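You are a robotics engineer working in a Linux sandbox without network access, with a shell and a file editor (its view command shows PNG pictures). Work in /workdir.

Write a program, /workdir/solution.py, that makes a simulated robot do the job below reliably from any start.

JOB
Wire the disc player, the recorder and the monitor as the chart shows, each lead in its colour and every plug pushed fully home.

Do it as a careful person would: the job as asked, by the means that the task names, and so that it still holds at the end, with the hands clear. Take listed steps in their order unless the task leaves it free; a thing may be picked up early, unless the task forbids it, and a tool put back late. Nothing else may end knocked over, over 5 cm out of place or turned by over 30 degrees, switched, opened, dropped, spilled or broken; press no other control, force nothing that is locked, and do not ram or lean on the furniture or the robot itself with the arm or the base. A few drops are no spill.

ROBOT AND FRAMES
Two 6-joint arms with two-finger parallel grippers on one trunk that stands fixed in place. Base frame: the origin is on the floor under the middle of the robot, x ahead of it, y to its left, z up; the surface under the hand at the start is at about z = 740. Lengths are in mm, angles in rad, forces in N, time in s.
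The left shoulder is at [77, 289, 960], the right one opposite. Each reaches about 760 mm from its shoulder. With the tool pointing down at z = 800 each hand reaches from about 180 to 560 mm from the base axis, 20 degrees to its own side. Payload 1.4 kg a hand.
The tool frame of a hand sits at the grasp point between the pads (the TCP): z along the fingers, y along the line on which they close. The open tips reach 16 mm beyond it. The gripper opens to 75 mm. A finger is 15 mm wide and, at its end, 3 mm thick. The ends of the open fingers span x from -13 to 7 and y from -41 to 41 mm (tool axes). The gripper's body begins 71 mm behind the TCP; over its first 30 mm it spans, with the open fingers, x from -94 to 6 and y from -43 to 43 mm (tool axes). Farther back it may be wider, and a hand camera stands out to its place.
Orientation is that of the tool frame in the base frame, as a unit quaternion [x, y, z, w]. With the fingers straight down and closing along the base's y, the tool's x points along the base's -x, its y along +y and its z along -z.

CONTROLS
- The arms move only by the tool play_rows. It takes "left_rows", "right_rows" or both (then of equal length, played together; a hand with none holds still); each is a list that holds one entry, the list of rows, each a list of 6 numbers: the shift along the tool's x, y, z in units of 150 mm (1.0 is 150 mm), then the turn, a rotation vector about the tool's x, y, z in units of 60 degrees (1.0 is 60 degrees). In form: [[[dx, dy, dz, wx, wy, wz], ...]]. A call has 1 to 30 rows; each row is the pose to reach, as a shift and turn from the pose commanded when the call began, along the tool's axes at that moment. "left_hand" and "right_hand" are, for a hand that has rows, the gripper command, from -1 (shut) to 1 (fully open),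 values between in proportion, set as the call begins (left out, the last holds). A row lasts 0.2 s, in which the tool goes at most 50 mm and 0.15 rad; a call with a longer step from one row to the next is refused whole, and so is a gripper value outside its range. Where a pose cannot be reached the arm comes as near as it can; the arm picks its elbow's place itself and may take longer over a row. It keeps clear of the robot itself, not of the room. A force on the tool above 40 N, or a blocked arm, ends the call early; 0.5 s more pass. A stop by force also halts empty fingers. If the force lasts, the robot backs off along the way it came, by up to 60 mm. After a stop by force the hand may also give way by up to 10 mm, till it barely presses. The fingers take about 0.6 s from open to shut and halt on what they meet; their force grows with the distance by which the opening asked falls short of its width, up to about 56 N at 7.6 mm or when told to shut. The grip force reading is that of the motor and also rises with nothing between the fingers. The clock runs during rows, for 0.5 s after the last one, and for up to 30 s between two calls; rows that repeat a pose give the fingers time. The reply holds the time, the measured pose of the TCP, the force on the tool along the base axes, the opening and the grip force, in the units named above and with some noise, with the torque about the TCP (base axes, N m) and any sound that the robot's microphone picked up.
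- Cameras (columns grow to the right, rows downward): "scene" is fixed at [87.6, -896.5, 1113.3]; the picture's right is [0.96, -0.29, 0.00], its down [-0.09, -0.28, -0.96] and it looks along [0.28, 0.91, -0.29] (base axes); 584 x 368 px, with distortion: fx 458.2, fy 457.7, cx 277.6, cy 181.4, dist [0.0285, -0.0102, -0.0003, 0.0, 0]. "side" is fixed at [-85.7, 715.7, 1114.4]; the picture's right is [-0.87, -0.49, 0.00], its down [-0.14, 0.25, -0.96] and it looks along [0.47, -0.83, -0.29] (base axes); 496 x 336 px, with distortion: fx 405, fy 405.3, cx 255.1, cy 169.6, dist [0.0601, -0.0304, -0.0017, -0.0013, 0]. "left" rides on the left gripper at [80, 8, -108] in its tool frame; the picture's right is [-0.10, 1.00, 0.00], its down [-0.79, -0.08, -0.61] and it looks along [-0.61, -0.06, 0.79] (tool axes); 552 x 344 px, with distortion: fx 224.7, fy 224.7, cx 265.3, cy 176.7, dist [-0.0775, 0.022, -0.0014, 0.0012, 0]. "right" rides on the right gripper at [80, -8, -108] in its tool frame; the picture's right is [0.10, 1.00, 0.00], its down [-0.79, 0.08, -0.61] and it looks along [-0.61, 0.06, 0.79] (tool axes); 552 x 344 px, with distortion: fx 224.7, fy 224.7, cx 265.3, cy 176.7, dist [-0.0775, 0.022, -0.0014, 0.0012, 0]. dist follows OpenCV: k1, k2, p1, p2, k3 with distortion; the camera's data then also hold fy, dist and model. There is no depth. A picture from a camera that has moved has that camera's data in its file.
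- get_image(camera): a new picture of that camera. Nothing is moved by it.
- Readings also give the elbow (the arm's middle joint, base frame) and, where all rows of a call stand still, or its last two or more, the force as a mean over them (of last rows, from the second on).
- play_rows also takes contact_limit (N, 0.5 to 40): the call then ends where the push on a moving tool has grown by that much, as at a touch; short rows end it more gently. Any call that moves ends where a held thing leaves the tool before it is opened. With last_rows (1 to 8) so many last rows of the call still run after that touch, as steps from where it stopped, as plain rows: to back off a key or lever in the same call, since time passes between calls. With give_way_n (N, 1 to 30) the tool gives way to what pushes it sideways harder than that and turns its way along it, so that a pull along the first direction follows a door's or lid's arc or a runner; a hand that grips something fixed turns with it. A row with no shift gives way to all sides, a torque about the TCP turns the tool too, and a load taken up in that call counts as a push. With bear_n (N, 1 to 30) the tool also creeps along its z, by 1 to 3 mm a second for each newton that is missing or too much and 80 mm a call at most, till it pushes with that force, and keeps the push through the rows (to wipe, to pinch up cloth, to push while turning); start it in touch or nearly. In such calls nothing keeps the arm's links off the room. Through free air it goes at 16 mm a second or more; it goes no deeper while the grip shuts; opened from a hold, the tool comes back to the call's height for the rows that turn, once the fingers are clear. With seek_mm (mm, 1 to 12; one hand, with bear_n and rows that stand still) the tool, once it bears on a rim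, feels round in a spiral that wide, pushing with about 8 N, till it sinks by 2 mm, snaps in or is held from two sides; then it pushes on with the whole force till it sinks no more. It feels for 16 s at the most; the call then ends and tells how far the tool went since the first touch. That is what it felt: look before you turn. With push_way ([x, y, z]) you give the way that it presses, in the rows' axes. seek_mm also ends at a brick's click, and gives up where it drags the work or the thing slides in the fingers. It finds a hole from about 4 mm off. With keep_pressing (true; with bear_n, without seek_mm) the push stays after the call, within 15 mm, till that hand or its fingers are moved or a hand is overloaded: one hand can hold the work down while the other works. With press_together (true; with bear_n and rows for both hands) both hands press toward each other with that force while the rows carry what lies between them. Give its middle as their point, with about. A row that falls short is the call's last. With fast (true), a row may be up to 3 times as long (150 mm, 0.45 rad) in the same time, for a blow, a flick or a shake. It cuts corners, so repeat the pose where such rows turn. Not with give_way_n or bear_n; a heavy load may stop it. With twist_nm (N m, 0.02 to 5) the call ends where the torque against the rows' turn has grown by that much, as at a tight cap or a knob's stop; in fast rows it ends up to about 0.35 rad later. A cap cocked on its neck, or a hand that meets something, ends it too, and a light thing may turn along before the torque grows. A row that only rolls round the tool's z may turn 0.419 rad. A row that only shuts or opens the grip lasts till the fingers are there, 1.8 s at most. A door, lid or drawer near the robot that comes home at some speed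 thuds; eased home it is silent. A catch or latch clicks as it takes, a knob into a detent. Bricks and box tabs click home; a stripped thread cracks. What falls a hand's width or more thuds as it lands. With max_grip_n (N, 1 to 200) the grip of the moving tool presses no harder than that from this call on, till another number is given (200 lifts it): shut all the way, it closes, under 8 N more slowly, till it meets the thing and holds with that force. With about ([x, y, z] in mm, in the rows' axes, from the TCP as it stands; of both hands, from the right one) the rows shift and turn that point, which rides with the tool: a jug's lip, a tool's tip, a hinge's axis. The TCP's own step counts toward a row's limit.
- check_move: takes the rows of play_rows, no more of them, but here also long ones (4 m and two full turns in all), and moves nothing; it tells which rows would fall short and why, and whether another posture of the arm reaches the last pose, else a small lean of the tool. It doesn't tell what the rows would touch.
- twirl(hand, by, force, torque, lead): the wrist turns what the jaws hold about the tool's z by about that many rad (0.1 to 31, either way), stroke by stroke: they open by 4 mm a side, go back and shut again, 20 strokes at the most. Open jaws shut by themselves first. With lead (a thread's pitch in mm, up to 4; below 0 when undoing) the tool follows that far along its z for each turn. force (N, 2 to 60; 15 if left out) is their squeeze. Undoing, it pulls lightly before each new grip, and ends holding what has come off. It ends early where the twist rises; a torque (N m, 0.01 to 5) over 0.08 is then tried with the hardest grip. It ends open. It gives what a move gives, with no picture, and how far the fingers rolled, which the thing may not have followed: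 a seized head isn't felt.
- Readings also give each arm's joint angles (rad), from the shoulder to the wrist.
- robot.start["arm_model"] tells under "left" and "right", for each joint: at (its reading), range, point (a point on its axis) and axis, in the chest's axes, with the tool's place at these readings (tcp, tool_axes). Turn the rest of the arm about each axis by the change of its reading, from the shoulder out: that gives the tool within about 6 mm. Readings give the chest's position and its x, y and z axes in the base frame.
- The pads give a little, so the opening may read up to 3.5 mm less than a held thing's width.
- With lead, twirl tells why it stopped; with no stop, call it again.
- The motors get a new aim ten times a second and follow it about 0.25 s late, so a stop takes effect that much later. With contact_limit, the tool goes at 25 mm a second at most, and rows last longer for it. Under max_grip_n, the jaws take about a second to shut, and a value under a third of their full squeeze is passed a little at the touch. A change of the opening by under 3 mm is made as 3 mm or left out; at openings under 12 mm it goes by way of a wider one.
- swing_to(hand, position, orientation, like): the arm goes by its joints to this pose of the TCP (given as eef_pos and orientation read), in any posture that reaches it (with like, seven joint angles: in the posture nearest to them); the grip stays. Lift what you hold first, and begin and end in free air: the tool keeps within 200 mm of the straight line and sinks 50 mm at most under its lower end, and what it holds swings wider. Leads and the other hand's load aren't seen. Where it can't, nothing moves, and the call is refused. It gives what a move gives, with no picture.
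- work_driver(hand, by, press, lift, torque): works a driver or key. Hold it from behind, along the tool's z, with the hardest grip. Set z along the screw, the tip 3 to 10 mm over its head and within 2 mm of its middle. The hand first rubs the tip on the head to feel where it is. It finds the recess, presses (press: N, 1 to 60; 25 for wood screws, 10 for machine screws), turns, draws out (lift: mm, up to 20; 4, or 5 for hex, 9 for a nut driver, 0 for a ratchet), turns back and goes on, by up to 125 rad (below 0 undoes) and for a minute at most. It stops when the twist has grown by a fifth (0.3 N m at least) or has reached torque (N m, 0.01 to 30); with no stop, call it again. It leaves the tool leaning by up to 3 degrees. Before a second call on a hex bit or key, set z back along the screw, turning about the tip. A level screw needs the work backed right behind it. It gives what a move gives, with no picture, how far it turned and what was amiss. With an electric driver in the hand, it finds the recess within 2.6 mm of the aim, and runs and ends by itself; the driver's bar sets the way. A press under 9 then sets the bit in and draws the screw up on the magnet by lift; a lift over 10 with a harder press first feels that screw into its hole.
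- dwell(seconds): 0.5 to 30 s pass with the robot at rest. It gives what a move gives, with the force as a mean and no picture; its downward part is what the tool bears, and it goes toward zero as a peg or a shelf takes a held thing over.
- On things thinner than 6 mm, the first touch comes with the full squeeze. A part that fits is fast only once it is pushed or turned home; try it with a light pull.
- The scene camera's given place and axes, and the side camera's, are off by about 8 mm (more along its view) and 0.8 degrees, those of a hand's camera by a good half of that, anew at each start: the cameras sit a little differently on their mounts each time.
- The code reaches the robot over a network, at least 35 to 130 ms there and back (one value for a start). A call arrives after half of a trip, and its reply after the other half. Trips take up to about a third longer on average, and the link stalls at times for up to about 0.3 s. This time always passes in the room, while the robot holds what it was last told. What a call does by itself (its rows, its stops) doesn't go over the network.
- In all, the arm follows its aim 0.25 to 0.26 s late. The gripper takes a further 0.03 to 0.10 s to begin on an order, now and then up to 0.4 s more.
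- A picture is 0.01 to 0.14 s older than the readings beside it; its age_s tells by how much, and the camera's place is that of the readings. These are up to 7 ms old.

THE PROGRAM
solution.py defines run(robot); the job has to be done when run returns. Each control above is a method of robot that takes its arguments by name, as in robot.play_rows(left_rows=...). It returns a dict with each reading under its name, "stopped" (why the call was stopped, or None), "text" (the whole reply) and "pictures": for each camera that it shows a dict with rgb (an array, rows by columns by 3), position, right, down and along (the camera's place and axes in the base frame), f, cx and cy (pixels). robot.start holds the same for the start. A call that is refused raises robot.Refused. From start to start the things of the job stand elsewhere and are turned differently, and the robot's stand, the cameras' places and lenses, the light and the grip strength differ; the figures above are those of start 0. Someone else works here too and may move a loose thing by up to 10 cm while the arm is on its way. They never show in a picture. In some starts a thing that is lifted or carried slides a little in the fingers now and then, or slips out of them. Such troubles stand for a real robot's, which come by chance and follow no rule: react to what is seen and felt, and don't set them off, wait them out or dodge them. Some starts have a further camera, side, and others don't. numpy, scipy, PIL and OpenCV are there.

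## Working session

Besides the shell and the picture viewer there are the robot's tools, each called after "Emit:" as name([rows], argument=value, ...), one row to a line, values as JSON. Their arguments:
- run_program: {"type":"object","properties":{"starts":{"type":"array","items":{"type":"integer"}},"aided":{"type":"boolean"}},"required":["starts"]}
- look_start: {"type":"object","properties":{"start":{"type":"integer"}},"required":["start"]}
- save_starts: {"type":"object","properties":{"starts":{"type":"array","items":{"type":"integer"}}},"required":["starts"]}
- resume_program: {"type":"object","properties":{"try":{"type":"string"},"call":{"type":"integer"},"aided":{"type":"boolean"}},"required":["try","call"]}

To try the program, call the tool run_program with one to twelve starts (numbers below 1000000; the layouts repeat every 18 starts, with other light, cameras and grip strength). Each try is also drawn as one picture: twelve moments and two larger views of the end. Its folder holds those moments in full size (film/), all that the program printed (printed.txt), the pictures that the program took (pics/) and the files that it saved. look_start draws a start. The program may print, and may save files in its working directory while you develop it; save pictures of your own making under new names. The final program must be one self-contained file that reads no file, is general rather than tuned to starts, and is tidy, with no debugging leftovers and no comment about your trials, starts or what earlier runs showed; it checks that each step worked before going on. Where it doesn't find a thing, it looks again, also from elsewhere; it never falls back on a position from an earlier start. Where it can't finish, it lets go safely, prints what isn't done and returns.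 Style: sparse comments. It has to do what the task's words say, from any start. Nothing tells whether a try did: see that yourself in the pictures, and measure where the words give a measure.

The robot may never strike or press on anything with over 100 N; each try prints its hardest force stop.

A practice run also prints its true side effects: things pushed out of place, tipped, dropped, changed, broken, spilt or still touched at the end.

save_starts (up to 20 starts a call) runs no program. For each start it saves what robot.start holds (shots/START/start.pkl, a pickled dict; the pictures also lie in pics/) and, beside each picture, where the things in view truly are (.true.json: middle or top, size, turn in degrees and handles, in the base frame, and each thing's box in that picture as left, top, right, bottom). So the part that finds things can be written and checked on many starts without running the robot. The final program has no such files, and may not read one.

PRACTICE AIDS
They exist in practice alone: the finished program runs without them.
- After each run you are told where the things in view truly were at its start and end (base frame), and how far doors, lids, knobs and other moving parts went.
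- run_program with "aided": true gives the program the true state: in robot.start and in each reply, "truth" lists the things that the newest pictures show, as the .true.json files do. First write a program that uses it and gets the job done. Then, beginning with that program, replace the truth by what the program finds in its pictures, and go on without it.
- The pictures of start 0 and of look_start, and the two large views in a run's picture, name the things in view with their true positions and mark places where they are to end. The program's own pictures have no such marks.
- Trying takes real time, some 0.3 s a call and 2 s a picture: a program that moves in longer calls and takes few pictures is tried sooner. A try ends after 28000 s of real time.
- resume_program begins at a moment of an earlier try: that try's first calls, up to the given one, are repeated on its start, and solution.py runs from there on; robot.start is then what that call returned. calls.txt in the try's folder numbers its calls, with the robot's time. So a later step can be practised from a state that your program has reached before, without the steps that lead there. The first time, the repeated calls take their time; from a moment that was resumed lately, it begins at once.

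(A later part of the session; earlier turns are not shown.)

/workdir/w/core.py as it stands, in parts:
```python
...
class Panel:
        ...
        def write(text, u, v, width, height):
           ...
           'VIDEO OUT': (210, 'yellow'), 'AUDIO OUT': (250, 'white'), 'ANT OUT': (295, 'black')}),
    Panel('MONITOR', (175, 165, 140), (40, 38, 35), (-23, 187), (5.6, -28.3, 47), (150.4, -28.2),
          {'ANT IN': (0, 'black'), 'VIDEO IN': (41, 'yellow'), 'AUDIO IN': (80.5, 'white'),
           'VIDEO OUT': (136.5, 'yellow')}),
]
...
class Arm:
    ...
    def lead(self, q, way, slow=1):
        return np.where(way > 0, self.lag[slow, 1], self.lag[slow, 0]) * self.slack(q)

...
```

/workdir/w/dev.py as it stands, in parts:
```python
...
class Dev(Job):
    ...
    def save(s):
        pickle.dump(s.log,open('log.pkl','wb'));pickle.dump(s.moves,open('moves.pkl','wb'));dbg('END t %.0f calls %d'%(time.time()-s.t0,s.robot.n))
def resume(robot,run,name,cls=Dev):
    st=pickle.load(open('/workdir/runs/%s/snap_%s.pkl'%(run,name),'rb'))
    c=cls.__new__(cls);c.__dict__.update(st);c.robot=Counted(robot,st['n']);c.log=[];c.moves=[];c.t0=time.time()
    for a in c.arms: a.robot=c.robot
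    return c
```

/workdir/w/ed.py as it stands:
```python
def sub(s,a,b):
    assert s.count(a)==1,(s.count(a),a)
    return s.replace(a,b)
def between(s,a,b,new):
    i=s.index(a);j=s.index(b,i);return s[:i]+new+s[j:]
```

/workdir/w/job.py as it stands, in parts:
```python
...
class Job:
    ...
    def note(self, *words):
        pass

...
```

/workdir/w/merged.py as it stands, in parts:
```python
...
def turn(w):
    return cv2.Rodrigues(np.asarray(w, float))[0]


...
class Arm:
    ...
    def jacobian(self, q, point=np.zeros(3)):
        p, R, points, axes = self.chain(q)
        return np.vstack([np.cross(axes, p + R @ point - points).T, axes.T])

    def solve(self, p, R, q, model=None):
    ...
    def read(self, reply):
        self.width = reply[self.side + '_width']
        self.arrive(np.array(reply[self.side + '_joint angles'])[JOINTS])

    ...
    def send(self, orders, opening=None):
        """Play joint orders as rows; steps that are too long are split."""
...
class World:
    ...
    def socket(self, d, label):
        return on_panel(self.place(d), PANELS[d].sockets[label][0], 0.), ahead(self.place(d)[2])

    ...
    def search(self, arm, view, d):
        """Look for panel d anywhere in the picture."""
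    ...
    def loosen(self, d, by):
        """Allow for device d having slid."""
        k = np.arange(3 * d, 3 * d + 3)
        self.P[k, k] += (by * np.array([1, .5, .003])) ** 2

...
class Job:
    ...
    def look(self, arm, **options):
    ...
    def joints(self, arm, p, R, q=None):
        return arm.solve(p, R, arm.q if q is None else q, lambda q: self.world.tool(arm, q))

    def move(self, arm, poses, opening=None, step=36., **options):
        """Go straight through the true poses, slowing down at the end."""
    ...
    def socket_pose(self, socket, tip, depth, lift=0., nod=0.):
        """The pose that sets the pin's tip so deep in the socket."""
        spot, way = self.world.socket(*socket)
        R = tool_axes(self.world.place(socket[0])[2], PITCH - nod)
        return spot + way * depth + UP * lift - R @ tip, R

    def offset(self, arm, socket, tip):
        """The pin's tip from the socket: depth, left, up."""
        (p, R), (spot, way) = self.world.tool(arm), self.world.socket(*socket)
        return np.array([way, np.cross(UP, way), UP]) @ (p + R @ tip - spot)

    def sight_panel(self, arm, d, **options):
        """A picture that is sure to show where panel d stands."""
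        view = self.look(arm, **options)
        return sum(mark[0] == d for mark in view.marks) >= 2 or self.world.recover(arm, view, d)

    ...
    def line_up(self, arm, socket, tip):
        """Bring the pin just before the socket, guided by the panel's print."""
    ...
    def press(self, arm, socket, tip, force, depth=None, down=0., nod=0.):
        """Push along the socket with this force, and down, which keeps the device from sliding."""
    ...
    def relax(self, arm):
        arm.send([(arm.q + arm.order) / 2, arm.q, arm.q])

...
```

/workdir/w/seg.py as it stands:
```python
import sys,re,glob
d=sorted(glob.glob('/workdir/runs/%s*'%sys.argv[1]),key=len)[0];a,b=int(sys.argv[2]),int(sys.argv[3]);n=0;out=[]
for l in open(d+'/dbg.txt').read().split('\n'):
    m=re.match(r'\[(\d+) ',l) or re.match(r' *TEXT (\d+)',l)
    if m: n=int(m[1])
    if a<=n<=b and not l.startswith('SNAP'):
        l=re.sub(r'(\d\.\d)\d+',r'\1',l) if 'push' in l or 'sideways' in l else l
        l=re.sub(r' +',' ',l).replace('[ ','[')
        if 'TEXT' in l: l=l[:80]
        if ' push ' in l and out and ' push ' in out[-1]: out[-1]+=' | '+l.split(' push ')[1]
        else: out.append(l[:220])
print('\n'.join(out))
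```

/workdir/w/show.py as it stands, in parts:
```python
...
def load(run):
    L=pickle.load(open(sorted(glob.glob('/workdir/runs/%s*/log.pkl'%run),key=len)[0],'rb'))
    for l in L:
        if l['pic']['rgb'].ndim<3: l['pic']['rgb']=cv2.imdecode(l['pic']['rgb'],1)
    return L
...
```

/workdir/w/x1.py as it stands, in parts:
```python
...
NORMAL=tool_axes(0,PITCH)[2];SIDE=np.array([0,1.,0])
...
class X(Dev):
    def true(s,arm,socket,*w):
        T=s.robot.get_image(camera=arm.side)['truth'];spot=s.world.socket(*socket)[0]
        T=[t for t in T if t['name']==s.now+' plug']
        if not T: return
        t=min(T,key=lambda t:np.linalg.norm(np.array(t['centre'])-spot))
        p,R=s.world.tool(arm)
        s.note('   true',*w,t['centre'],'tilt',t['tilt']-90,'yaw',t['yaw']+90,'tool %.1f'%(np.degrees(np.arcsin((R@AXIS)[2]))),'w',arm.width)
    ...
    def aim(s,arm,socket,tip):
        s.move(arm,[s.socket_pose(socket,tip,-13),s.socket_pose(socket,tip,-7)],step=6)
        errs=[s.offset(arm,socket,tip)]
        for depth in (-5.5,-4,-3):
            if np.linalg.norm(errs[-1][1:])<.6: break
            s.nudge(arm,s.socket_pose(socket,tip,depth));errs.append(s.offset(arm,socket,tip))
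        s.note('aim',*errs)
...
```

Emit:
run_program(starts=[2,4,6,8,9,11], aided=true)

```text
start 2: the program ran to its end; ended at 454 s after 311 calls; force stops 0; side effects: none; picture: runs/031_start2/film.png
truly, at the start (base frame, mm): yellow lead middle [369.0, 351.0, 743.0]; yellow plug middle [453.0, 426.0, 746.0], turned -69.0 degrees; yellow plug middle [482.0, 352.0, 746.0], turned -69.0 degrees; white lead middle [389.0, 83.0, 743.0]; white plug middle [495.0, 107.0, 746.0], turned -99.0 degrees; white plug middle [483.0, 28.0, 746.0], turned -99.0 degrees; red lead middle [365.0, 194.0, 743.0]; red plug middle [471.0, 228.0, 746.0], turned -93.0 degrees; red plug middle [467.0, 148.0, 746.0], turned -93.0 degrees; black lead middle [316.0, 94.0, 744.0]; black plug middle [423.0, 90.0, 747.0], turned -112.0 degrees; black plug middle [391.0, 17.0, 746.0], turned -114.0 degrees; yellow lead middle [379.0, -245.0, 743.0]; yellow plug middle [467.0, -175.0, 746.0], turned -73.0 degrees; yellow plug middle [491.0, -251.0, 746.0], turned -73.0 degrees; white lead middle [243.0, -94.0, 742.0]
truly, at the end (base frame, mm): yellow lead middle [369.0, 351.0, 743.0]; yellow plug middle [453.0, 426.0, 746.0], turned -69.0 degrees; yellow plug middle [482.0, 352.0, 746.0], turned -69.0 degrees; white lead middle [446.0, 213.0, 762.0]; white plug middle [536.0, 300.0, 785.0], turned -89.0 degrees; white plug middle [536.0, 130.0, 785.0], turned -90.0 degrees; red lead middle [367.0, 196.0, 743.0]; red plug middle [471.0, 228.0, 747.0], turned -93.0 degrees; red plug middle [472.0, 164.0, 746.0], turned -88.0 degrees; black lead middle [352.0, 133.0, 747.0]; black plug middle [474.0, 146.0, 748.0], turned -110.0 degrees; black plug middle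 [392.0, 19.0, 747.0], turned -134.0 degrees; yellow lead middle [452.0, -155.0, 764.0]; yellow plug middle [536.0, -40.0, 785.0], turned -89.0 degrees; yellow plug middle [536.0, -267.0, 785.0], turned -91.0 degrees; white lead middle [455.0, -192.0, 769.0]
Stopped

start 4: the program ran to its end; ended at 1020 s after 600 calls; force stops 1, the hardest at 40 N; side effects: none; picture: runs/031_start4/film.png
truly, at the start (base frame, mm): yellow lead middle [244.0, 364.0, 743.0]; yellow plug middle [337.0, 427.0, 746.0], turned -77.0 degrees; yellow plug middle [355.0, 349.0, 746.0], turned -77.0 degrees; white lead middle [241.0, 61.0, 743.0]; white plug middle [347.0, 88.0, 747.0], turned -97.0 degrees; white plug middle [337.0, 8.0, 746.0], turned -97.0 degrees; red lead middle [285.0, 204.0, 743.0]; red plug middle [361.0, 287.0, 746.0], turned -63.0 degrees; red plug middle [397.0, 216.0, 746.0], turned -63.0 degrees; black lead middle [349.0, 118.0, 743.0]; black plug middle [456.0, 123.0, 746.0], turned -109.0 degrees; black plug middle [430.0, 47.0, 746.0], turned -109.0 degrees; yellow lead middle [266.0, -244.0, 743.0]; yellow plug middle [377.0, -226.0, 746.0], turned -102.0 degrees; yellow plug middle [361.0, -304.0, 746.0], turned -102.0 degrees; white lead middle [234.0, -81.0, 743.0]
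truly, at the end (base frame, mm): yellow lead middle [244.0, 364.0, 743.0]; yellow plug middle [337.0, 427.0, 746.0], turned -77.0 degrees; yellow plug middle [355.0, 349.0, 746.0], turned -77.0 degrees; white lead middle [283.0, -11.0, 744.0]; white plug middle [362.0, -71.0, 747.0], turned -148.0 degrees; white plug middle [351.0, -85.0, 747.0], turned -117.0 degrees; red lead middle [387.0, 213.0, 763.0]; red plug middle [470.0, 309.0, 785.0], turned -82.0 degrees; red plug middle [494.0, 136.0, 785.0], turned -88.0 degrees; black lead middle [329.0, 29.0, 746.0]; black plug middle [429.0, -25.0, 747.0], turned 84.0 degrees; black plug middle [420.0, 113.0, 746.0], turned 117.0 degrees; yellow lead middle [411.0, -109.0, 761.0]; yellow plug middle [498.0, 5.0, 785.0], turned -88.0 degrees; yellow plug middle [492.0, -218.0, 785.0], turned -93.0 degrees; white lead middle [411.0, -142.0, 768.0]
Trying again: no hole
Trying again: a cable hung over a black plug
Trying again: a black lead was missed
Trying again: a black plug had moved
Trying again: a black lead was missed
Trying again: no hole
Trying again: a black lead was missed
Trying again: a black lead was missed
Stopped

start 6: the program ran to its end; ended at 3667 s after 2364 calls; force stops 6, the hardest at 60 N; side effects: none; picture: runs/031_start6/film.png
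truly, at the start (base frame, mm): yellow lead middle [303.0, 244.0, 744.0]; yellow plug middle [401.0, 298.0, 746.0], turned -81.0 degrees; yellow plug middle [413.0, 219.0, 746.0], turned -82.0 degrees; white lead middle [412.0, 114.0, 743.0]; white plug middle [520.0, 121.0, 746.0], turned -108.0 degrees; white plug middle [496.0, 45.0, 746.0], turned -109.0 degrees; red lead middle [298.0, 208.0, 743.0]; red plug middle [403.0, 255.0, 746.0], turned -82.0 degrees; red plug middle [402.0, 178.0, 746.0], turned -87.0 degrees; black lead middle [292.0, 19.0, 744.0]; black plug middle [388.0, 47.0, 746.0], turned -98.0 degrees; black plug middle [394.0, -14.0, 747.0], turned -87.0 degrees; yellow lead middle [298.0, -246.0, 743.0]; yellow plug middle [409.0, -264.0, 746.0], turned -121.0 degrees; yellow plug middle [368.0, -333.0, 746.0], turned -121.0 degrees; white lead middle [351.0, -65.0, 743.0]
truly, at the end (base frame, mm): yellow lead middle [510.0, 280.0, 764.0]; yellow plug middle [647.0, 307.0, 785.0], turned -63.0 degrees; yellow plug middle [535.0, 195.0, 785.0], turned -102.0 degrees; white lead middle [524.0, 243.0, 763.0]; white plug middle [664.0, 271.0, 785.0], turned -63.0 degrees; white plug middle [526.0, 156.0, 785.0], turned -102.0 degrees; red lead middle [437.0, 185.0, 754.0]; red plug middle [494.0, 238.0, 747.0], turned 167.0 degrees; red plug middle [518.0, 117.0, 785.0], turned -102.0 degrees; black lead middle [313.0, 0.0, 743.0]; black plug middle [415.0, 21.0, 747.0], turned -94.0 degrees; black plug middle [410.0, -28.0, 747.0], turned -87.0 degrees; yellow lead middle [309.0, -228.0, 748.0]; yellow plug middle [410.0, -265.0, 748.0], turned -124.0 degrees; yellow plug middle [399.0, -242.0, 746.0], turned -81.0 degrees; white lead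 middle [447.0, -179.0, 769.0]
Trying again: jam
Trying again: a white plug had moved
Trying again: no hole
Trying again: no hole
Trying again: a cable hung over a white plug
Trying again: a white plug had moved
Trying again: a white lead was missed
Trying again: a white lead was missed
Trying again: no hole
Trying again: no hole
Trying again: no hole
Trying again: no hole
Trying again: no hole
Trying again: no hole
Trying again: no hole
Trying again: no hole
Trying again: no hole
Trying again: a cable lay beside a red plug
Trying again: jam
Trying again: jam
Trying again: jam
Trying again: jam
Trying again: a cable hung over a red plug
Trying again: a cable hung over a red plug
Trying again: a red lead was missed
Trying again: a cable caught
Trying again: no hole
Trying again: no hole
Trying again: a black plug sat askew in the fingers
Trying again: a black lead was missed
Trying again: a black plug sat askew in the fingers
Trying again: a black lead was missed
Trying again: a black lead was missed
Trying again: a yellow plug sat askew in the fingers
Put off: a yellow plug was not found
Trying again: no hole
Trying again: no hole
Trying again: jam
Trying again: jam
Trying again: a red plug had moved
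Trying again: a red lead was missed
Trying again: a white plug sat askew in the fingers
Trying again: a white plug sat askew in the fingers
Trying again: a white plug sat askew in the fingers
Trying again: a white plug sat askew in the fingers
Put off: a white plug lies out of reach
Trying again: no hole
Stopped

start 8: the program ran to its end; ended at 426 s after 297 calls; force stops 0; side effects: none; picture: runs/031_start8/film.png
truly, at the start (base frame, mm): yellow lead middle [389.0, 353.0, 743.0]; yellow plug middle [495.0, 392.0, 746.0], turned -91.0 degrees; yellow plug middle [494.0, 312.0, 746.0], turned -91.0 degrees; white lead middle [354.0, 77.0, 743.0]; white plug middle [446.0, 136.0, 746.0], turned -78.0 degrees; white plug middle [462.0, 58.0, 746.0], turned -78.0 degrees; red lead middle [381.0, 219.0, 743.0]; red plug middle [486.0, 256.0, 746.0], turned -91.0 degrees; red plug middle [485.0, 176.0, 746.0], turned -91.0 degrees; black lead middle [317.0, -68.0, 743.0]; black plug middle [404.0, -6.0, 746.0], turned -76.0 degrees; black plug middle [423.0, -84.0, 746.0], turned -76.0 degrees; yellow lead middle [327.0, -214.0, 744.0]; yellow plug middle [446.0, -195.0, 746.0], turned -98.0 degrees; yellow plug middle [413.0, -265.0, 746.0], turned -92.0 degrees; white lead middle [348.0, -196.0, 743.0]
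truly, at the end (base frame, mm): yellow lead middle [389.0, 353.0, 743.0]; yellow plug middle [495.0, 392.0, 746.0], turned -91.0 degrees; yellow plug middle [494.0, 312.0, 746.0], turned -91.0 degrees; white lead middle [445.0, 215.0, 767.0]; white plug middle [537.0, 309.0, 785.0], turned -91.0 degrees; white plug middle [535.0, 130.0, 785.0], turned -90.0 degrees; red lead middle [449.0, 193.0, 761.0]; red plug middle [536.0, 269.0, 785.0], turned -92.0 degrees; red plug middle [536.0, 90.0, 785.0], turned -90.0 degrees; black lead middle [317.0, -68.0, 743.0]; black plug middle [404.0, -6.0, 746.0], turned -76.0 degrees; black plug middle [423.0, -84.0, 747.0], turned -76.0 degrees; yellow lead middle [339.0, -183.0, 743.0]; yellow plug middle [451.0, -192.0, 747.0], turned -116.0 degrees; yellow plug middle [415.0, -265.0, 747.0], turned -113.0 degrees; white lead middle [460.0, -182.0, 763.0]
Stopped

start 9: the program ran to its end; ended at 514 s after 337 calls; force stops 0; side effects: none; picture: runs/031_start9/film.png
truly, at the start (base frame, mm): yellow lead middle [336.0, 314.0, 743.0]; yellow plug middle [444.0, 346.0, 746.0], turned -94.0 degrees; yellow plug middle [438.0, 266.0, 746.0], turned -94.0 degrees; white lead middle [320.0, 122.0, 744.0]; white plug middle [420.0, 162.0, 746.0], turned -89.0 degrees; white plug middle [423.0, 83.0, 747.0], turned -93.0 degrees; red lead middle [257.0, 220.0, 742.0]; red plug middle [370.0, 215.0, 746.0], turned -112.0 degrees; red plug middle [342.0, 160.0, 750.0], turned -101.0 degrees; black lead middle [388.0, 92.0, 743.0]; black plug middle [493.0, 120.0, 746.0], turned -96.0 degrees; black plug middle [480.0, 41.0, 746.0], turned -97.0 degrees; yellow lead middle [245.0, -123.0, 741.0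]; yellow plug middle [357.0, -120.0, 746.0], turned -109.0 degrees; yellow plug middle [331.0, -195.0, 746.0], turned -109.0 degrees; white lead middle [366.0, -37.0, 743.0]
truly, at the end (base frame, mm): yellow lead middle [440.0, 305.0, 768.0]; yellow plug middle [536.0, 390.0, 785.0], turned -90.0 degrees; yellow plug middle [536.0, 220.0, 785.0], turned -90.0 degrees; white lead middle [445.0, 265.0, 766.0]; white plug middle [536.0, 350.0, 785.0], turned -90.0 degrees; white plug middle [536.0, 180.0, 785.0], turned -90.0 degrees; red lead middle [321.0, 259.0, 745.0]; red plug middle [406.0, 296.0, 747.0], turned -102.0 degrees; red plug middle [442.0, 239.0, 748.0], turned -83.0 degrees; black lead middle [388.0, 93.0, 743.0]; black plug middle [493.0, 120.0, 747.0], turned -96.0 degrees; black plug middle [480.0, 41.0, 746.0], turned -97.0 degrees; yellow lead middle [245.0, -123.0, 741.0]; yellow plug middle [357.0, -120.0, 746.0], turned -109.0 degrees; yellow plug middle [331.0, -195.0, 746.0], turned -109.0 degrees; white lead middle [447.0, -142.0, 769.0]
Trying again: no hole
Trying again: a cable lay beside a white plug
Stopped

start 11: the program ran to its end; ended at 434 s after 286 calls; force stops 0; side effects: none; picture: runs/031_start11/film.png
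truly, at the start (base frame, mm): yellow lead middle [317.0, 126.0, 743.0]; yellow plug middle [407.0, 193.0, 746.0], turned -74.0 degrees; yellow plug middle [429.0, 117.0, 746.0], turned -75.0 degrees; white lead middle [395.0, -5.0, 743.0]; white plug middle [495.0, 40.0, 746.0], turned -87.0 degrees; white plug middle [499.0, -40.0, 746.0], turned -87.0 degrees; red lead middle [293.0, -3.0, 746.0]; red plug middle [389.0, 38.0, 750.0], turned 124.0 degrees; red plug middle [381.0, -30.0, 746.0], turned 60.0 degrees; black lead middle [374.0, -108.0, 743.0]; black plug middle [481.0, -115.0, 746.0], turned -116.0 degrees; black plug middle [446.0, -187.0, 746.0], turned -116.0 degrees; yellow lead middle [394.0, -455.0, 743.0]; yellow plug middle [497.0, -409.0, 746.0], turned -87.0 degrees; yellow plug middle [501.0, -489.0, 746.0], turned -87.0 degrees; white lead middle [317.0, -257.0, 743.0]
truly, at the end (base frame, mm): yellow lead middle [429.0, 151.0, 763.0]; yellow plug middle [511.0, 244.0, 785.0], turned -87.0 degrees; yellow plug middle [535.0, 70.0, 785.0], turned -90.0 degrees; white lead middle [435.0, 111.0, 762.0]; white plug middle [513.0, 204.0, 785.0], turned -87.0 degrees; white plug middle [536.0, 30.0, 785.0], turned -90.0 degrees; red lead middle [354.0, 39.0, 745.0]; red plug middle [375.0, 129.0, 747.0], turned -175.0 degrees; red plug middle [436.0, 98.0, 747.0], turned 114.0 degrees; black lead middle [374.0, -108.0, 743.0]; black plug middle [481.0, -115.0, 746.0], turned -116.0 degrees; black plug middle [446.0, -187.0, 746.0], turned -116.0 degrees; yellow lead middle [394.0, -455.0, 743.0]; yellow plug middle [497.0, -409.0, 746.0], turned -87.0 degrees; yellow plug middle [501.0, -489.0, 746.0], turned -87.0 degrees; white lead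 middle [456.0, -292.0, 768.0]
Stopped
```

```bash
cd /workdir/w; cat > r2.py <<'E'
import re,glob,sys
lim=int(sys.argv[2]) if len(sys.argv)>2 else 99
for d in sorted(glob.glob('/workdir/runs/%s*'%sys.argv[1])):
    t=open(d+'/dbg.txt').read()
    for blk in [b for b in re.split(r'\] next ',t)[1:] if b.startswith('connect') and 'peck' in b][:lim]:
        col=re.search(r'<(\w+)',blk)[1];arm=re.search(r'(left|right)',blk)[1];sock=re.search(r"\(\((\d), '(.*?)'",blk)
        held=re.search(r'\[(\d+) #(\d+)\] held \[(.*?)\] (\S+)',blk)
        s='';tilt=re.search(r'tilt (\S+)',blk)
        for l in blk.split('\n'):
            if '] tip' in l: s+=' T'+l.split('tip')[1].strip()[:5]
            m=re.search(r'peck \[ *(\S+) +(\S+) +(\S+?) *\]',l)
            if m: s+=' (%s %s %s)'%m.groups()
            m=re.search(r'push (\S+) \S+ \[ *(\S+) +(\S+) +(\S+) *\] *(SNAP)?',l)
            if m and (m[1] in('9','12','28','-11') or m[5]): s+=' %s:%s'%(m[1],m[2])+('!' if m[5] else '')
        s=re.sub(r'(! \S+!)+','!',s)
        print(d.split('start')[1],held[1],col[0],arm[0],sock[1],'tilt',tilt and tilt[1],s[:200])
E
python3 r2.py 031 7
```

```text
11 37 w r 1 tilt 0  T-0.5 (0.7 -0.4 -3.2) (-0.5 1.5 -6.6) (2.1 0. -2.2) 9:7.6 12:9.4 14:12.5!
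11 74 w r 2 tilt 0  T-0.25 (5. 1. -1.6) (1.3 0.3 0.3) (2.6 -0.3 -1.1) 9:7.6 12:12.9!
11 113 y l 0 tilt -2  T-1.25 (-0.5 -0.2 -6.1) (1.6 -0.4 -1.1) (2.1 -0.7 -2.7) 9:6.7 12:7.7 18:10.6!
11 152 y l 1 tilt -2  T-1.25 (0.2 -0. -4.2) (0.2 -2.2 -3.5) (2.1 -0.5 -2.3) 9:7.1 12:8.7 16:10.3!
11 191 w l 0 tilt -2  T0.0 (-2. 2. -5.6) (0.6 0.1 -0.8) (1.5 -0.3 -2.2) (-0.2 0.1 0.6) (2.6 -1.5 -0.7) 9:8.3 12:11.7!
11 243 w l 1 tilt -1  T-0.5 (-0.6 1.3 -4.8) (0.2 -1.3 -2.5) (0.3 -2.6 -4.4) (0.1 -2.1 -3.1) (2.5 -0.7 -1.3) 9:6.8 12:9.1 18:11.5!
2 35 w l 0 tilt -2  T0.75 (0.6 -6.2 -0.2) (-0.8 0.4 -5.2) (1.9 0. -1.1) 9:5.9 12:6.3 18:9.8!
2 79 w l 1 tilt -2  T1.0 (-1.5 1. -5.4) (0.7 -1.2 -3.1) (2.6 -0.3 -1.6) 9:3.3 12:6.9 28:5.7 12:8.7 18:11.!
2 130 y r 2 tilt -1  T-0.5 (3.3 1.2 -4.2) (1. 0.2 -5.3) (1.4 0.2 -2.2) (0.3 -0. -4.) (0.5 0.7 -6.3) (0.2 -1.5 -3.7) (0.5 0.8 -3.) (-4.2 -1. -11.5) (1.9 0.9 -2.8) 9:7.3 12:9.4 18:11.9!
2 207 y r 1 tilt -2  T-0.75 (-0.9 -1.6 -3.6) (2.6 1.2 0.3) 9:6.8 12:9.3 14:12.4!
2 242 w r 1 tilt 0  T0.25 (0.1 -1.5 -4.1) (1.8 0.1 0.2) 9:6.4 12:7.7 16:12.!
2 278 w r 2 tilt 0  T2.5 (3. 4.8 -4.6) (0.9 1.4 0.2) (3.3 0.8 -0.1) 9:6.9 12:8.4 16:11.9!
4 35 y r 1 tilt -2  T-0.25 (0.4 -0. -3.) (0.3 3.4 13.8) (2.4 -0.1 -1.3) 9:7. 12:8.5 16:12.2!
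4 79 y r 2 tilt -10  T-1.25 (0.3 -0.9 -4.) (0.1 0.4 -3.7) (1.8 0.5 0.3) (0.4 0.1 3.2) (-0.6 -0.1 -5.8) (0.4 0.3 -0.2) (-0.7 -0.5 -4.3) (-0.6 -1.1 -5.5) (2. 0.4 -1.9) 9:3.2 12:4.1 28:6.6 12:3.4 12:7.6 18:9.9!
4 178 w r 1 tilt 0  T-1.5 (-0.5 -2.5 -4.1) (1.7 0.2 -0.6) (3. 0.5 -1.8) 9:7.7 12:9.6 28:8.7 12:21.1 28:24.3 12:10.2!
4 242 w r 2 tilt 0  T0.5 (3.4 -0.8 -1.7) (2.7 0.4 0.9) 9:7.7 12:10.5 14:12.3!
4 278 b r 2 tilt -3  T1.75 (0.4 -2.1 -4.4) (1.1 0.6 -1.2) (1.1 0.9 -0.2) (0.9 1.8 1.9) (0.3 -0.4 -0.1) (0.5 1.4 1.5) (0.5 0.5 1.4) (0.6 0.2 2.7) (-0.3 1. 1.9) (0.6 1.3 4.4)
4 423 b r 2 tilt -4  T-2.25 (-3.2 -2.5 -5.8) (0.4 1.6 0.1) (-0.3 0.5 -0.3) (0.4 1.3 2.1) (0.3 0.4 0.) (-0.7 -1.3 2.) (-0. -0.2 2.3) (-0.2 -1.8 2.9) (-0.6 0.1 2.3) (1.1 0.3 3.5)
4 528 r l 0 tilt -2  T-0.25 (-0.6 0.6 -5.3) (0.5 1.1 5.5) (2.6 0.7 -2.2) 9:6.7 12:8.6 16:11.5!
6 46 w r 1 tilt 0  T-0.5 (1.3 -0.5 -4.4) (0.5 0.5 -3.6) (2.9 0.2 -1.5) 9:4.1 12:8.3 28:6.3 -11:8.7
6 106 w r 2 tilt 0  T-0.25 (4.9 3.8 -1.8) (0.3 0.6 -4.1) (1. 0.7 -1.5) (1.1 -0.2 1.7) (0.5 0.7 -1.6) (-0.6 -0.2 -2.8) (0.6 0.3 0.) (-0.4 0.1 -3.3) (1.5 1.1 -2.8) (-0.2 0.4 -3.4)
6 173 w r 2 tilt 0  T1.25 (4.4 5.6 -1.) (-0.8 -1.1 -4.8) (0.1 0.2 -1.5) (-0.8 -0.4 -5.8) (0.8 -0.5 -0.4) (-0.3 0.7 -7.2) (-0.6 -0.7 -5.7) (-0.5 0.6 -6.6) (0.4 -0.1 -2.6) (-0.6 -0.1 -3.5)
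6 278 y l 0 tilt -2  T-0.5 (-0.8 -2. -5.7) (3. 1.2 -0.1) 9:7.8 12:8.9 18:12.!
6 315 y l 1 tilt -14  T1.5 (-23.7 1.4 -15.3) (-2.8 0.3 -6.5) (-2.7 -0.1 -6.) (-2.5 0.4 -8.5) (-2.4 1.5 -7.8) (-3.1 0.7 -6.7) (-2. 1.9 -7.5) (-3.1 1.3 -6.4) (-3.3 -0.1 -8.3) (-3.1 -0.3 -6.9)
6 386 y l 1 tilt -14  T1.0 (-24.6 3. -18.7) (-3.6 0.2 -6.8) (-4.1 -0. -8.6) (-4.1 0.3 -8.1) (-3.3 1.2 -8.9) (-4. 1.1 -8.1) (-3. 1.6 -7.7) (-3.9 0. -6.9) (-4.1 2.2 -7.6) (-4.1 0.9 -6.7)
6 466 y l 1 tilt -15  T1.0 (-27.4 -2.1 -16.9) (-1.8 0.6 -7.2) (-2.1 0.4 -6.8) (-2. -0.6 -6.4) (-1. 2.3 -7.) (-2.1 -0. -7.8) (-1.2 2.1 -7.2) (-1.8 -0.1 -7.2) (-1.7 -0.1 -5.8) (-1.9 0.2 -5.2)
8 36 w r 1 tilt 0  T1.75 (0.4 0.7 -5.7) (0.3 -1.6 -4.6) (2.5 -0.2 -2.2) 9:6.9 12:9. 18:11.1!
8 79 w r 2 tilt 0  T-0.5 (5.3 1.1 -2.2) (0.1 -0.3 -4.2) (1.8 0.3 -1.) (-0.3 1.4 -3.3) (-0.3 1.6 -3.5) (2.7 1.5 0.3) 9:6.7 12:8.2 18:11.4!
8 134 w l 0 tilt -2  T2.0 (-0.6 -4.4 -6.6) (0.5 1.1 -6.) (2.5 -0.3 -1.) 9:6.8 12:8.3 18:11.4!
8 176 w l 1 tilt -3  T0.5 (-1.3 -0.7 -5.) (0.8 -0.4 -1.2) (1.5 -0.5 -2.3) (0.3 -0.9 0.4) (2.8 -2.3 -0.3) 9:9. 12:12.!
8 223 r l 0 tilt -2  T-0.25 (0. -1.4 -5.2) (0.5 1.4 -5.3) (3. -1. -2.4) 9:8. 12:13.3!
8 262 r l 1 tilt -1  T0.25 (1.1 -1.5 -3.) (0.8 -2.8 -5.3) (-0.3 -2.3 -3.1) (0.2 -1.9 -4.9) (2.9 -1.8 -0.6) 9:9. 12:13.!
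9 35 w r 1 tilt -1  T0.75 (0.1 -0.4 -3.7) (3.3 0.6 0.5) 9:12.7!
9 66 w r 2 tilt -1  T0.5 (4.6 -0.7 -1.3) (-0.3 -1. -6.2) (0.4 0.5 -3.4) (0.4 -0.1 -3.4) (1.7 0.1 -0.3) (0. -1.6 -4.5) (-0.1 -0.1 6.5) (-0. -0.6 -5.8) (0.6 -1.1 -4.9) (0.3 -0.5 -5.7)
9 140 w r 2 tilt -1  T1.0 (4.5 2.1 -1.8) (-0.1 -0.7 -4.6) (2.3 -0.6 -0.6) 9:6.6 12:8.8 16:12.!
9 182 y l 0 tilt -2  T-0.5 (-0.2 -2. -5.7) (1.4 0.1 -1.4) (2.9 0.4 -2.5) 9:8.7 12:12.5!
9 221 y l 1 tilt -2  T-1.25 (0.5 0.3 -5.7) (2.1 0.2 -0.8) 9:6.7 12:9.1 16:11.3!
9 256 w l 0 tilt -3  T0.5 (-1.4 -2. -5.8) (2.7 -0.1 -1.3) 9:7.6 12:8.2 14:12.3!
9 313 w l 1 tilt -2  T-0.25 (0. -0.2 -5.1) (2.4 -0.6 0.6) 9:9.7 12:12.4!
```

```bash
cd /workdir/w; python3 seg.py 031_start2 36 76 | cut -c1-200; python3 - <<'E'
import pickle,glob,numpy as np
for d in sorted(glob.glob('/workdir/runs/028*')+glob.glob('/workdir/runs/025*')):
    L=pickle.load(open(d+'/log.pkl','rb'));P={}
    for l in L[-8:]:
        for t in l['truth'] or []:
            if 'plug' in t['name'] and abs(t['centre'][2]-785)<1.5: P[tuple(t['centre'][:2])]=(t['name'][0],t['yaw'])
    K=sorted(P,key=lambda k:-k[1]);print(d[-10:],[(P[k][0],int(k[0]),int(k[1]),int(P[k][1])) for k in K[-4:]],[(P[k][0],int(k[0]),int(k[1]),int(P[k][1])) for k in K[:1]])
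E
```

```text
[41 #15] tip 0.75
[46 #17] peck [0.6 -6.2 -0.2]
[47 #17] true [523.0, 299.0, 785.0] tilt -2 yaw 0.0 tool -1.5 w 11.4
[51 #17] aim [-7.6 1.6 0.6] [-7.5 0.4 -1.8] [-2.7 -0. 0.7] [-2.7 -0.1 0.7]
[52 #17] peck [-0.8 0.4 -5.2]
[53 #17] true [522.0, 301.0, 779.0] tilt -2 yaw 0.0 tool -2.0 w 11.4
[57 #17] aim [-7.2 -0.5 0.6] [-6.9 0.2 -0.8] [-4.3 -0.2 -0.8] [-3.6 -0.2 -0.2]
[58 #17] peck [1.9 0. -1.1]
[59 #17] true [525.0, 300.0, 786.0] tilt -2 yaw 0.0 tool -1.6 w 11.4
[59 #17] HOLE white (0, 'LEFT OUT') left d0 0.6 (0, 2) [1.9 0. -1.1]
[60 #17] push 3 0.0 [1.8 0. -0.3]  | 6 0.0 [2.6 -0.1 0.3]  | 9 0.0 [5.9 0.2 1.5] 
[63 #17] true [530.0, 300.0, 785.0] tilt -1 yaw 0.0 tool -0.0 w 11.4
[64 #17] push 12 1.7 [6.3 -0.3 0.8]  | 14 4.0 [6.8 -0.3 0.7]  | 16 6.3 [7.3 -0. 1.3] 
 TEXT 67 None ['heard: snap']
[67 #17] push 18 8.6 [9.8 -0.1 -0.4] SNAP
[68 #17] RESULT (0, 'LEFT OUT') heard
[72 #18] refind [<white 446 75 -52° w0.62>, <white 337 -122 8° w0.52>, <white 328 -44 4° w0.38>, <white 543 327 -173° w0.26>, <white 617 559 -172° w0.07>]
[72 #18] next connect <white 446 75 -52° w1.79> False left [0. 28.] ((1, 'LEFT IN'),)
[74 #19] seen [<white 446 76 -51° w0.66>]
[74 #19] shift [0. 0. 0.]
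025_start0 [('r', 471, 212, -84), ('y', 486, 120, -90), ('r', 486, 40, -90), ('b', 483, -175, -90)] [('y', 463, 291, -84)]
25_start10 [('y', 536, -40, -90), ('b', 533, -125, -90), ('b', 522, -233, -91), ('y', 523, -275, -91)] [('y', 537, 339, -90)]
028_start0 [('b', 488, -177, -90), ('b', 496, -281, -92), ('y', 472, -322, -93), ('y', 496, -323, -93)] [('y', 463, 291, -84)]
028_start1 [('b', 449, -223, -90), ('b', 484, -325, -90), ('y', 486, -367, -91), ('y', 458, -369, -91)] [('y', 477, 248, -92)]
028_start2 [('r', 544, 82, -87), ('y', 551, -48, -86), ('b', 553, -132, -87), ('b', 535, -225, -90)] [('y', 515, 340, -90)]
028_start4 [('y', 486, 16, -91), ('b', 482, -68, -93), ('b', 491, -176, -94), ('y', 490, -218, -93)] [('y', 459, 388, -82)]
028_start5 [('y', 536, -90, -90), ('b', 534, -175, -89), ('b', 522, -275, -94), ('y', 524, -318, -93)] [('y', 536, 290, -90)]
028_start6 [('b', 534, -225, -90), ('y', 510, -266, -91), ('y', 495, -267, -91), ('y', 536, -267, -91)] [('y', 538, 337, -89)]
```

```bash
cd /workdir/w; python3 - <<'E'
from ed import *
s=open('core.py').read()
s=sub(s,"""(-23, 187), (5.6, -28.3, 47), (150.4, -28.2),
          {'ANT IN': (0, 'black'), 'VIDEO IN': (41, 'yellow'), 'AUDIO IN': (80.5, 'white'),
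           'VIDEO OUT': (136.5, 'yellow')}""","""(-24, 191), (5.7, -28.6, 48), (154, -28.7),
          {'ANT IN': (0, 'black'), 'VIDEO IN': (42, 'yellow'), 'AUDIO IN': (82, 'white'), 'VIDEO OUT': (140, 'yellow')}""")
open('core.py','w').write(s)
E
cat > ../solution.py <<'E'
import sys; sys.path.insert(0,'/workdir/w')
from x1 import *
def run(robot):
    c=resume(robot,'031_start2','e59',X);side,socket,tip=c.args;arm=c.arms[side=='right']
    def sync(r):
        arm.read(r);arm.order=arm.q+arm.lead(arm.q,arm.play)
    def rows(r,**k): return c.robot.play_rows(**{side+'_rows':[r]},**k)
    try:
        for left,up in ((0,0),(2.5,0),(0,-3),(0,3),(-2,-2)):
            t=tip-SIDE*left-NORMAL*up
            c.move(arm,[c.socket_pose(socket,tip,-30)],step=10,learn=False);c.look(arm)
            c.aim(arm,socket,t);c.true(arm,socket,'before',(left,up))
            r=rows([[0]*6]*3,bear_n=8,seek_mm=5,push_way=AXIS.tolist());sync(r)
            c.note(r['time'],r[side+'_wrist_force'],c.offset(arm,socket,tip));c.true(arm,socket,'after')
            r=rows([[*(-AXIS*k/150),0,0,0] for k in (5,10,15,20,25,30,30)]);sync(r);c.true(arm,socket,'back')
    finally: c.save()
E
```

```text
(no output)
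```

Emit:
resume_program(try="031_start2", call=59, aided=true)

```text
start 2: the program ran to its end; ended at 251 s after 52 calls; force stops 0; side effects: av white lead1 a is still touched; picture: runs/032_start2/film.png
truly, at the start (base frame, mm): yellow lead middle [369.0, 351.0, 743.0]; yellow plug middle [453.0, 426.0, 746.0], turned -69.0 degrees; yellow plug middle [482.0, 352.0, 746.0], turned -69.0 degrees; white lead middle [389.0, 83.0, 743.0]; white plug middle [495.0, 107.0, 746.0], turned -99.0 degrees; white plug middle [483.0, 28.0, 746.0], turned -99.0 degrees; red lead middle [365.0, 194.0, 743.0]; red plug middle [471.0, 228.0, 746.0], turned -93.0 degrees; red plug middle [467.0, 148.0, 746.0], turned -93.0 degrees; black lead middle [316.0, 94.0, 744.0]; black plug middle [423.0, 90.0, 747.0], turned -112.0 degrees; black plug middle [391.0, 17.0, 746.0], turned -114.0 degrees; yellow lead middle [379.0, -245.0, 743.0]; yellow plug middle [467.0, -175.0, 746.0], turned -73.0 degrees; yellow plug middle [491.0, -251.0, 746.0], turned -73.0 degrees; white lead middle [243.0, -94.0, 742.0]
truly, at the end (base frame, mm): yellow lead middle [369.0, 351.0, 743.0]; yellow plug middle [453.0, 426.0, 746.0], turned -69.0 degrees; yellow plug middle [482.0, 352.0, 746.0], turned -69.0 degrees; white lead middle [398.0, 207.0, 758.0]; white plug middle [495.0, 295.0, 783.0], turned -90.0 degrees; white plug middle [459.0, 66.0, 747.0], turned -141.0 degrees; red lead middle [365.0, 194.0, 743.0]; red plug middle [471.0, 228.0, 746.0], turned -93.0 degrees; red plug middle [467.0, 148.0, 747.0], turned -93.0 degrees; black lead middle [315.0, 103.0, 743.0]; black plug middle [426.0, 132.0, 747.0], turned -101.0 degrees; black plug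 middle [391.0, 17.0, 746.0], turned -114.0 degrees; yellow lead middle [379.0, -245.0, 743.0]; yellow plug middle [467.0, -175.0, 746.0], turned -73.0 degrees; yellow plug middle [491.0, -251.0, 746.0], turned -73.0 degrees; white lead middle [243.0, -94.0, 742.0]
```

```bash
cd /workdir; cut -c1-330 runs/032*/dbg.txt
```

```text
[62 #0] aim [-6.4  0.1 -0.4]
[63 #0]    true before (0, 0) [517.0, 299.0, 786.0] tilt 0 yaw 0.0 tool -0.0 w 11.4
   TEXT 64 stopped in row 3 (left hand): it sank and bears again, or is held from two sides; the commanded pose is now the measured one ['the left tool went since the first touch: [6.1, -0.1, -1.3]', 'stopped in row 3 (left hand): it sank and bears again, or is held from two sides; the commanded pose is now the measured one']
[64 #0] 136.8 [-0.5, -0.8, 2.5] [ 7.5 -0.3 -6.2]
[65 #0]    true after [530.0, 300.0, 786.0] tilt -2 yaw 1.0 tool -9.7 w 11.4
[67 #0]    true back [504.0, 300.0, 781.0] tilt -2 yaw 1.0 tool -9.8 w 11.4
[68 #0]    move left [470.2 304.7 797.6] err [-7.7 -0.5 -0.3]
[73 #1] aim [-10.8  -3.4   1.4] [-10.3  -0.9  -4. ] [-2.3  0.8  3.8] [-3.3  0.2  0.1]
[74 #1]    true before (2.5, 0) [520.0, 303.0, 789.0] tilt 7 yaw 0.0 tool -0.6 w 11.4
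   TEXT 75 None ['the left tool went since the first touch: [2.0, -0.7, 0.4]']
[75 #1] 167.1 [-9.7, 0.6, -1.2] [  0.3   0.1 -26.5]
[76 #1]    true after [522.0, 302.0, 768.0] tilt -9 yaw 0.0 tool -16.6 w 11.4
[78 #1]    true back [522.0, 300.0, 770.0] tilt -4 yaw 0.0 tool -11.6 w 11.4
[79 #1]    move left [470.1 304.7 797.6] err [28.7 -4.9  8. ]
[81 #2]    move left [493.  305.1 794.7] err [ 6.8 -3.7 -0.7]
[84 #2] aim [ 0.  -3.4  0.4] [ 0.7 -2.6  2.2] [ 0.6 -1.2  3.9] [0.1 0.4 4.5]
[85 #2]    true before (0, -3) [522.0, 299.0, 788.0] tilt 8 yaw 0.0 tool 0.7 w 11.4
   TEXT 86 stopped in row 3 (left hand): it sank and bears again, or is held from two sides; the commanded pose is now the measured one ['the left tool went since the first touch: [10.2, -1.5, -7.2]', 'stopped in row 3 (left hand): it sank and bears again, or is held from two sides; the commanded pose is now the measured one']
[86 #2] 190.4 [-1.2, -0.3, 0.7] [ 8.2  0.5 -6.4]
[87 #2]    true after [531.0, 300.0, 786.0] tilt -2 yaw 0.0 tool -10.1 w 11.4
[89 #2]    true back [504.0, 300.0, 783.0] tilt -2 yaw 0.0 tool -10.4 w 11.4
[90 #2]    move left [470.  304.9 797.7] err [-6.6 -3.4 -1.3]
[95 #3] aim [-13.3  -2.9  -1.1] [-11.9  -0.6  -2. ] [-11.8   0.5  -3. ] [-12.5  -2.8  -4.8]
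[96 #3]    true before (0, 3) [511.0, 297.0, 787.0] tilt 6 yaw -1.0 tool -1.9 w 11.4
   TEXT 97 None ['the left tool went since the first touch: [2.3, 0.5, 0.2]']
[97 #3] 220.5 [-12.8, -0.7, -3.8] [  0.2  -4.9 -19.7]
[98 #3]    true after [523.0, 297.0, 774.0] tilt -9 yaw 0.0 tool -16.6 w 11.4
[100 #3]    true back [522.0, 297.0, 785.0] tilt -4 yaw 0.0 tool -11.5 w 11.4
[101 #3]    move left [470.  304.9 797.7] err [29.1 -4.8  6.8]
[103 #4]    move left [492.9 303.2 795.7] err [ 6.9 -3.   2.1]
[106 #4] aim [ 0.1 -2.7  3.3] [ 0.4 -3.2  3.1] [ 0.3 -2.7  2.2] [ 0.1 -1.4  1.8]
[107 #4]    true before (-2, -2) [523.0, 296.0, 787.0] tilt 8 yaw -1.0 tool 0.6 w 11.4
   TEXT 108 stopped in row 3 (left hand): it sank and bears again, or is held from two sides; the commanded pose is now the measured one ['the left tool went since the first touch: [5.5, -1.9, 8.3]', 'stopped in row 3 (left hand): it sank and bears again, or is held from two sides; the commanded pose is now the measured one']
[108 #4] 248.5 [0.6, 0.0, 0.1] [ 1.6 -4.2 -7.9]
[109 #4]    true after [526.0, 294.0, 787.0] tilt -7 yaw 0.0 tool -14.6 w 11.4
[111 #4]    true back [495.0, 295.0, 783.0] tilt -8 yaw 0.0 tool -15.9 w 11.4
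END t 195 calls 111
```

```bash
cd /workdir/w; ls ../runs/031_start2 | grep snap_s | tr '\n' ' '; cat > x2.py <<'E'
import sys; sys.path.insert(0,'/workdir/w')
from x1 import *
def order_for(s,arm,socket,tip,force,depth,down=0.,nod=0.,roll=0.,up=0.):
    def pose(d):
        p,R=s.socket_pose(socket,tip,d,up,nod);R2=R@turn(AXIS*roll);return p+R@tip-R2@tip,R2
    q=s.joints(arm,*pose(depth+np.copysign(4,force)))
    way=np.sign(s.joints(arm,*pose(depth+np.copysign(14,force)),q)-q)
    push=s.world.socket(*socket)[1]*force-UP*down
    return q+arm.lead(q,way)+arm.jacobian(q,tip-AXIS*5)[:3].T@push/1000/STIFFNESS
def cycle(c,arm,socket,tip,names):
    st=STANDS[socket[0]]
    for name in names:
        arm.snapped=False
        for F in (6,9): felt,_=c.press(arm,socket,tip,F)
        depth=felt[0];x0=c.world.socket(*socket)[0];out=[]
        for F in range(11,28,2):
            if arm.snapped: break
            D=max(F-st,0)*{'none':0,'half':.6}.get(name,1.15)
            if name not in('old',): D=min(D,9)
            o=lambda **k:order_for(c,arm,socket,tip,F,depth,D,**k)
            if name=='roll': rows=[o(roll=-.1),o(roll=.1),o(),o()]
            elif name=='pulse': rows=[order_for(c,arm,socket,tip,3,depth)]*2+[o()]*2
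            elif name=='nod+': rows=[o(nod=.05)]*2
            elif name=='nod-': rows=[o(nod=-.04)]*2
            elif name=='rock': rows=[o(nod=.04),o(nod=-.02),o(nod=.01)]
            else: rows=[o(nod=.01)]*2
            ok=arm.send(rows);f=c.offset(arm,socket,tip)-[GIVE*F,0,0];out.append(round(f[0],1))
            if f[0]>depth+9 or not ok: break
        c.true(arm,socket,'end');c.relax(arm);c.world.loosen(socket[0],5);c.sight_panel(arm,socket[0],doubt=2)
        c.note('CYCLE',name,'SNAP' if arm.snapped else 'no','F',F,'depth %.1f'%depth,[float(x) for x in out],'slid',c.world.socket(*socket)[0]-x0)
        if arm.snapped:
            c.move(arm,[c.socket_pose(socket,tip,13.5)],step=3,learn=False);arm.send([arm.order]*2,17);c.move(arm,[c.socket_pose(socket,tip,9)],step=3,learn=False);c.look(arm);c.move(arm,[c.socket_pose(socket,tip,13)],step=3,learn=False);arm.send([arm.order]*4,0)
        d=c.offset(arm,socket,tip)[0]
        for F in range(-5,-28,-2):
            arm.send([order_for(c,arm,socket,tip,F,d+3,min(1.15*max(-F-st+2,0),10))]*2)
            if c.offset(arm,socket,tip)[0]-GIVE*F<d-5: break
        c.relax(arm);c.true(arm,socket,'pulled',F)
        c.move(arm,[c.socket_pose(socket,tip,-25)],step=10,learn=False);c.world.loosen(socket[0],5);c.sight_panel(arm,socket[0],doubt=2)
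        for lift in (0,2,-2,4,-4):
            t=tip-NORMAL*lift;c.line_up(arm,socket,t);c.move(arm,[c.socket_pose(socket,t,2)],step=5,learn=False)
            f=[c.press(arm,socket,t,F)[0] for F in (3,6,8)]
            if f[2][0]>4: tip=t;break
            c.move(arm,[c.socket_pose(socket,tip,-25)],step=10)
        else: return
def go(robot,run,snap,names):
    c=resume(robot,run,snap,X);side,socket,tip=c.args;arm=c.arms[side=='right']
    try: cycle(c,arm,socket,tip,names)
    finally: c.save()
E
cat > ../solution.py <<'E'
import sys; sys.path.insert(0,'/workdir/w')
from x2 import *
def run(robot): go(robot,'031_start2','s63',['old','roll','pulse','half','nod+','nod-','rock','cap','none'])
E
```

```text
snap_s103.pkl snap_s190.pkl snap_s228.pkl snap_s263.pkl snap_s305.pkl snap_s63.pkl 
```

Emit:
resume_program(try="031_start2", call=63, aided=true)

```text
start 2: the program ran to its end; ended at 234 s after 103 calls; force stops 0; side effects: av white lead1 a is still touched; picture: runs/033_start2/film.png
truly, at the start (base frame, mm): yellow lead middle [369.0, 351.0, 743.0]; yellow plug middle [453.0, 426.0, 746.0], turned -69.0 degrees; yellow plug middle [482.0, 352.0, 746.0], turned -69.0 degrees; white lead middle [389.0, 83.0, 743.0]; white plug middle [495.0, 107.0, 746.0], turned -99.0 degrees; white plug middle [483.0, 28.0, 746.0], turned -99.0 degrees; red lead middle [365.0, 194.0, 743.0]; red plug middle [471.0, 228.0, 746.0], turned -93.0 degrees; red plug middle [467.0, 148.0, 746.0], turned -93.0 degrees; black lead middle [316.0, 94.0, 744.0]; black plug middle [423.0, 90.0, 747.0], turned -112.0 degrees; black plug middle [391.0, 17.0, 746.0], turned -114.0 degrees; yellow lead middle [379.0, -245.0, 743.0]; yellow plug middle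 [467.0, -175.0, 746.0], turned -73.0 degrees; yellow plug middle [491.0, -251.0, 746.0], turned -73.0 degrees; white lead middle [243.0, -94.0, 742.0]
truly, at the end (base frame, mm): yellow lead middle [369.0, 351.0, 743.0]; yellow plug middle [453.0, 426.0, 746.0], turned -69.0 degrees; yellow plug middle [482.0, 352.0, 746.0], turned -69.0 degrees; white lead middle [401.0, 211.0, 753.0]; white plug middle [500.0, 299.0, 785.0], turned -90.0 degrees; white plug middle [460.0, 70.0, 747.0], turned -141.0 degrees; red lead middle [365.0, 194.0, 743.0]; red plug middle [471.0, 228.0, 746.0], turned -93.0 degrees; red plug middle [468.0, 148.0, 747.0], turned -94.0 degrees; black lead middle [315.0, 104.0, 744.0]; black plug middle [427.0, 138.0, 747.0], turned -96.0 degrees; black plug middle [391.0, 17.0, 746.0], turned -114.0 degrees; yellow lead middle [379.0, -245.0, 743.0]; yellow plug middle [467.0, -175.0, 746.0], turned -73.0 degrees; yellow plug middle [491.0, -251.0, 746.0], turned -73.0 degrees; white lead middle [243.0, -94.0, 742.0]
```

```bash
cd /workdir; grep -E "CYCLE|true|stopped" runs/033*/dbg.txt | cut -c1-200
```

```text
[75 #-1]    true end [532.0, 300.0, 784.0] tilt 3 yaw 0.0 tool -0.6 w 11.4
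[77 #0] CYCLE old no F 27 depth 5.5 [7.3, 7.0, 6.4, 6.1, 5.7, 5.5, 5.0, 4.2, 3.4] slid [-0.2  0.1 -0. ]
[83 #0]    true pulled -11 [433.0, 301.0, 756.0] tilt -15 yaw 0.0 tool -19.1 w 11.4
   TEXT 105 stopped in row 4 (left hand): the arm was blocked; the commanded pose is now the measured one ['stopped in row 4 (left hand): the arm was blocked; the commanded pose is now the measured on
[106 #3]    true end [531.0, 300.0, 784.0] tilt 3 yaw 1.0 tool -0.6 w 11.4
[108 #4] CYCLE roll no F 27 depth 6.0 [6.4, 5.6, 6.3, 5.5, 4.5, 4.6, 4.4, 4.5, 0.7] slid [ 0.3 -0.  -0. ]
[114 #4]    true pulled -11 [488.0, 300.0, 763.0] tilt -4 yaw 0.0 tool -9.2 w 11.4
```

```bash
cd /workdir/w; cat >> x2.py <<'E'
def nxt(L):
    import os
    k=int(open('/workdir/w/ctr').read());open('/workdir/w/ctr','w').write(str(k+1));return L[k]
def ramp(robot,run,snap,name,Dof,rows_of=None,Fs=range(11,30,2)):
    c=resume(robot,run,snap,X);side,socket,tip=c.args;arm=c.arms[side=='right'];depth=c.offset(arm,socket,tip)[0]-GIVE*9
    c.note('RAMP',name,'depth %.1f'%depth)
    for F in Fs:
        D=Dof(F);o=lambda F=F,D=D,dd=0,**k:order_for(c,arm,socket,tip,F,depth+dd,D,**k)
        ok=arm.send(rows_of(o,F) if rows_of else [o(nod=.01)]*2)
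        r=c.robot.get_image(camera=side);f=c.offset(arm,socket,tip)-[GIVE*F,0,0]
        J=arm.jacobian(arm.q,tip-AXIS*5)*np.repeat([.001,1],3)[:,None];w=np.linalg.solve(J.T,(arm.order-arm.q)*STIFFNESS)
        c.true(arm,socket,'F',F,'D %.1f'%D,f,'spring',w[:3],(w[3:]*100).round(),'SNAP'*arm.snapped)
        if arm.snapped or not ok or f[0]>depth+14: break
    c.save()
E
echo 0 > ctr; cat > ../solution.py <<'E'
import sys; sys.path.insert(0,'/workdir/w')
from x2 import *
def run(robot):
    ramp(robot,'031_start2','s63',*nxt([('none',lambda F:0),('half',lambda F:.5*(F-11)),('old',lambda F:1.15*(F-10.5))]))
E
```

```text
(no output)
```

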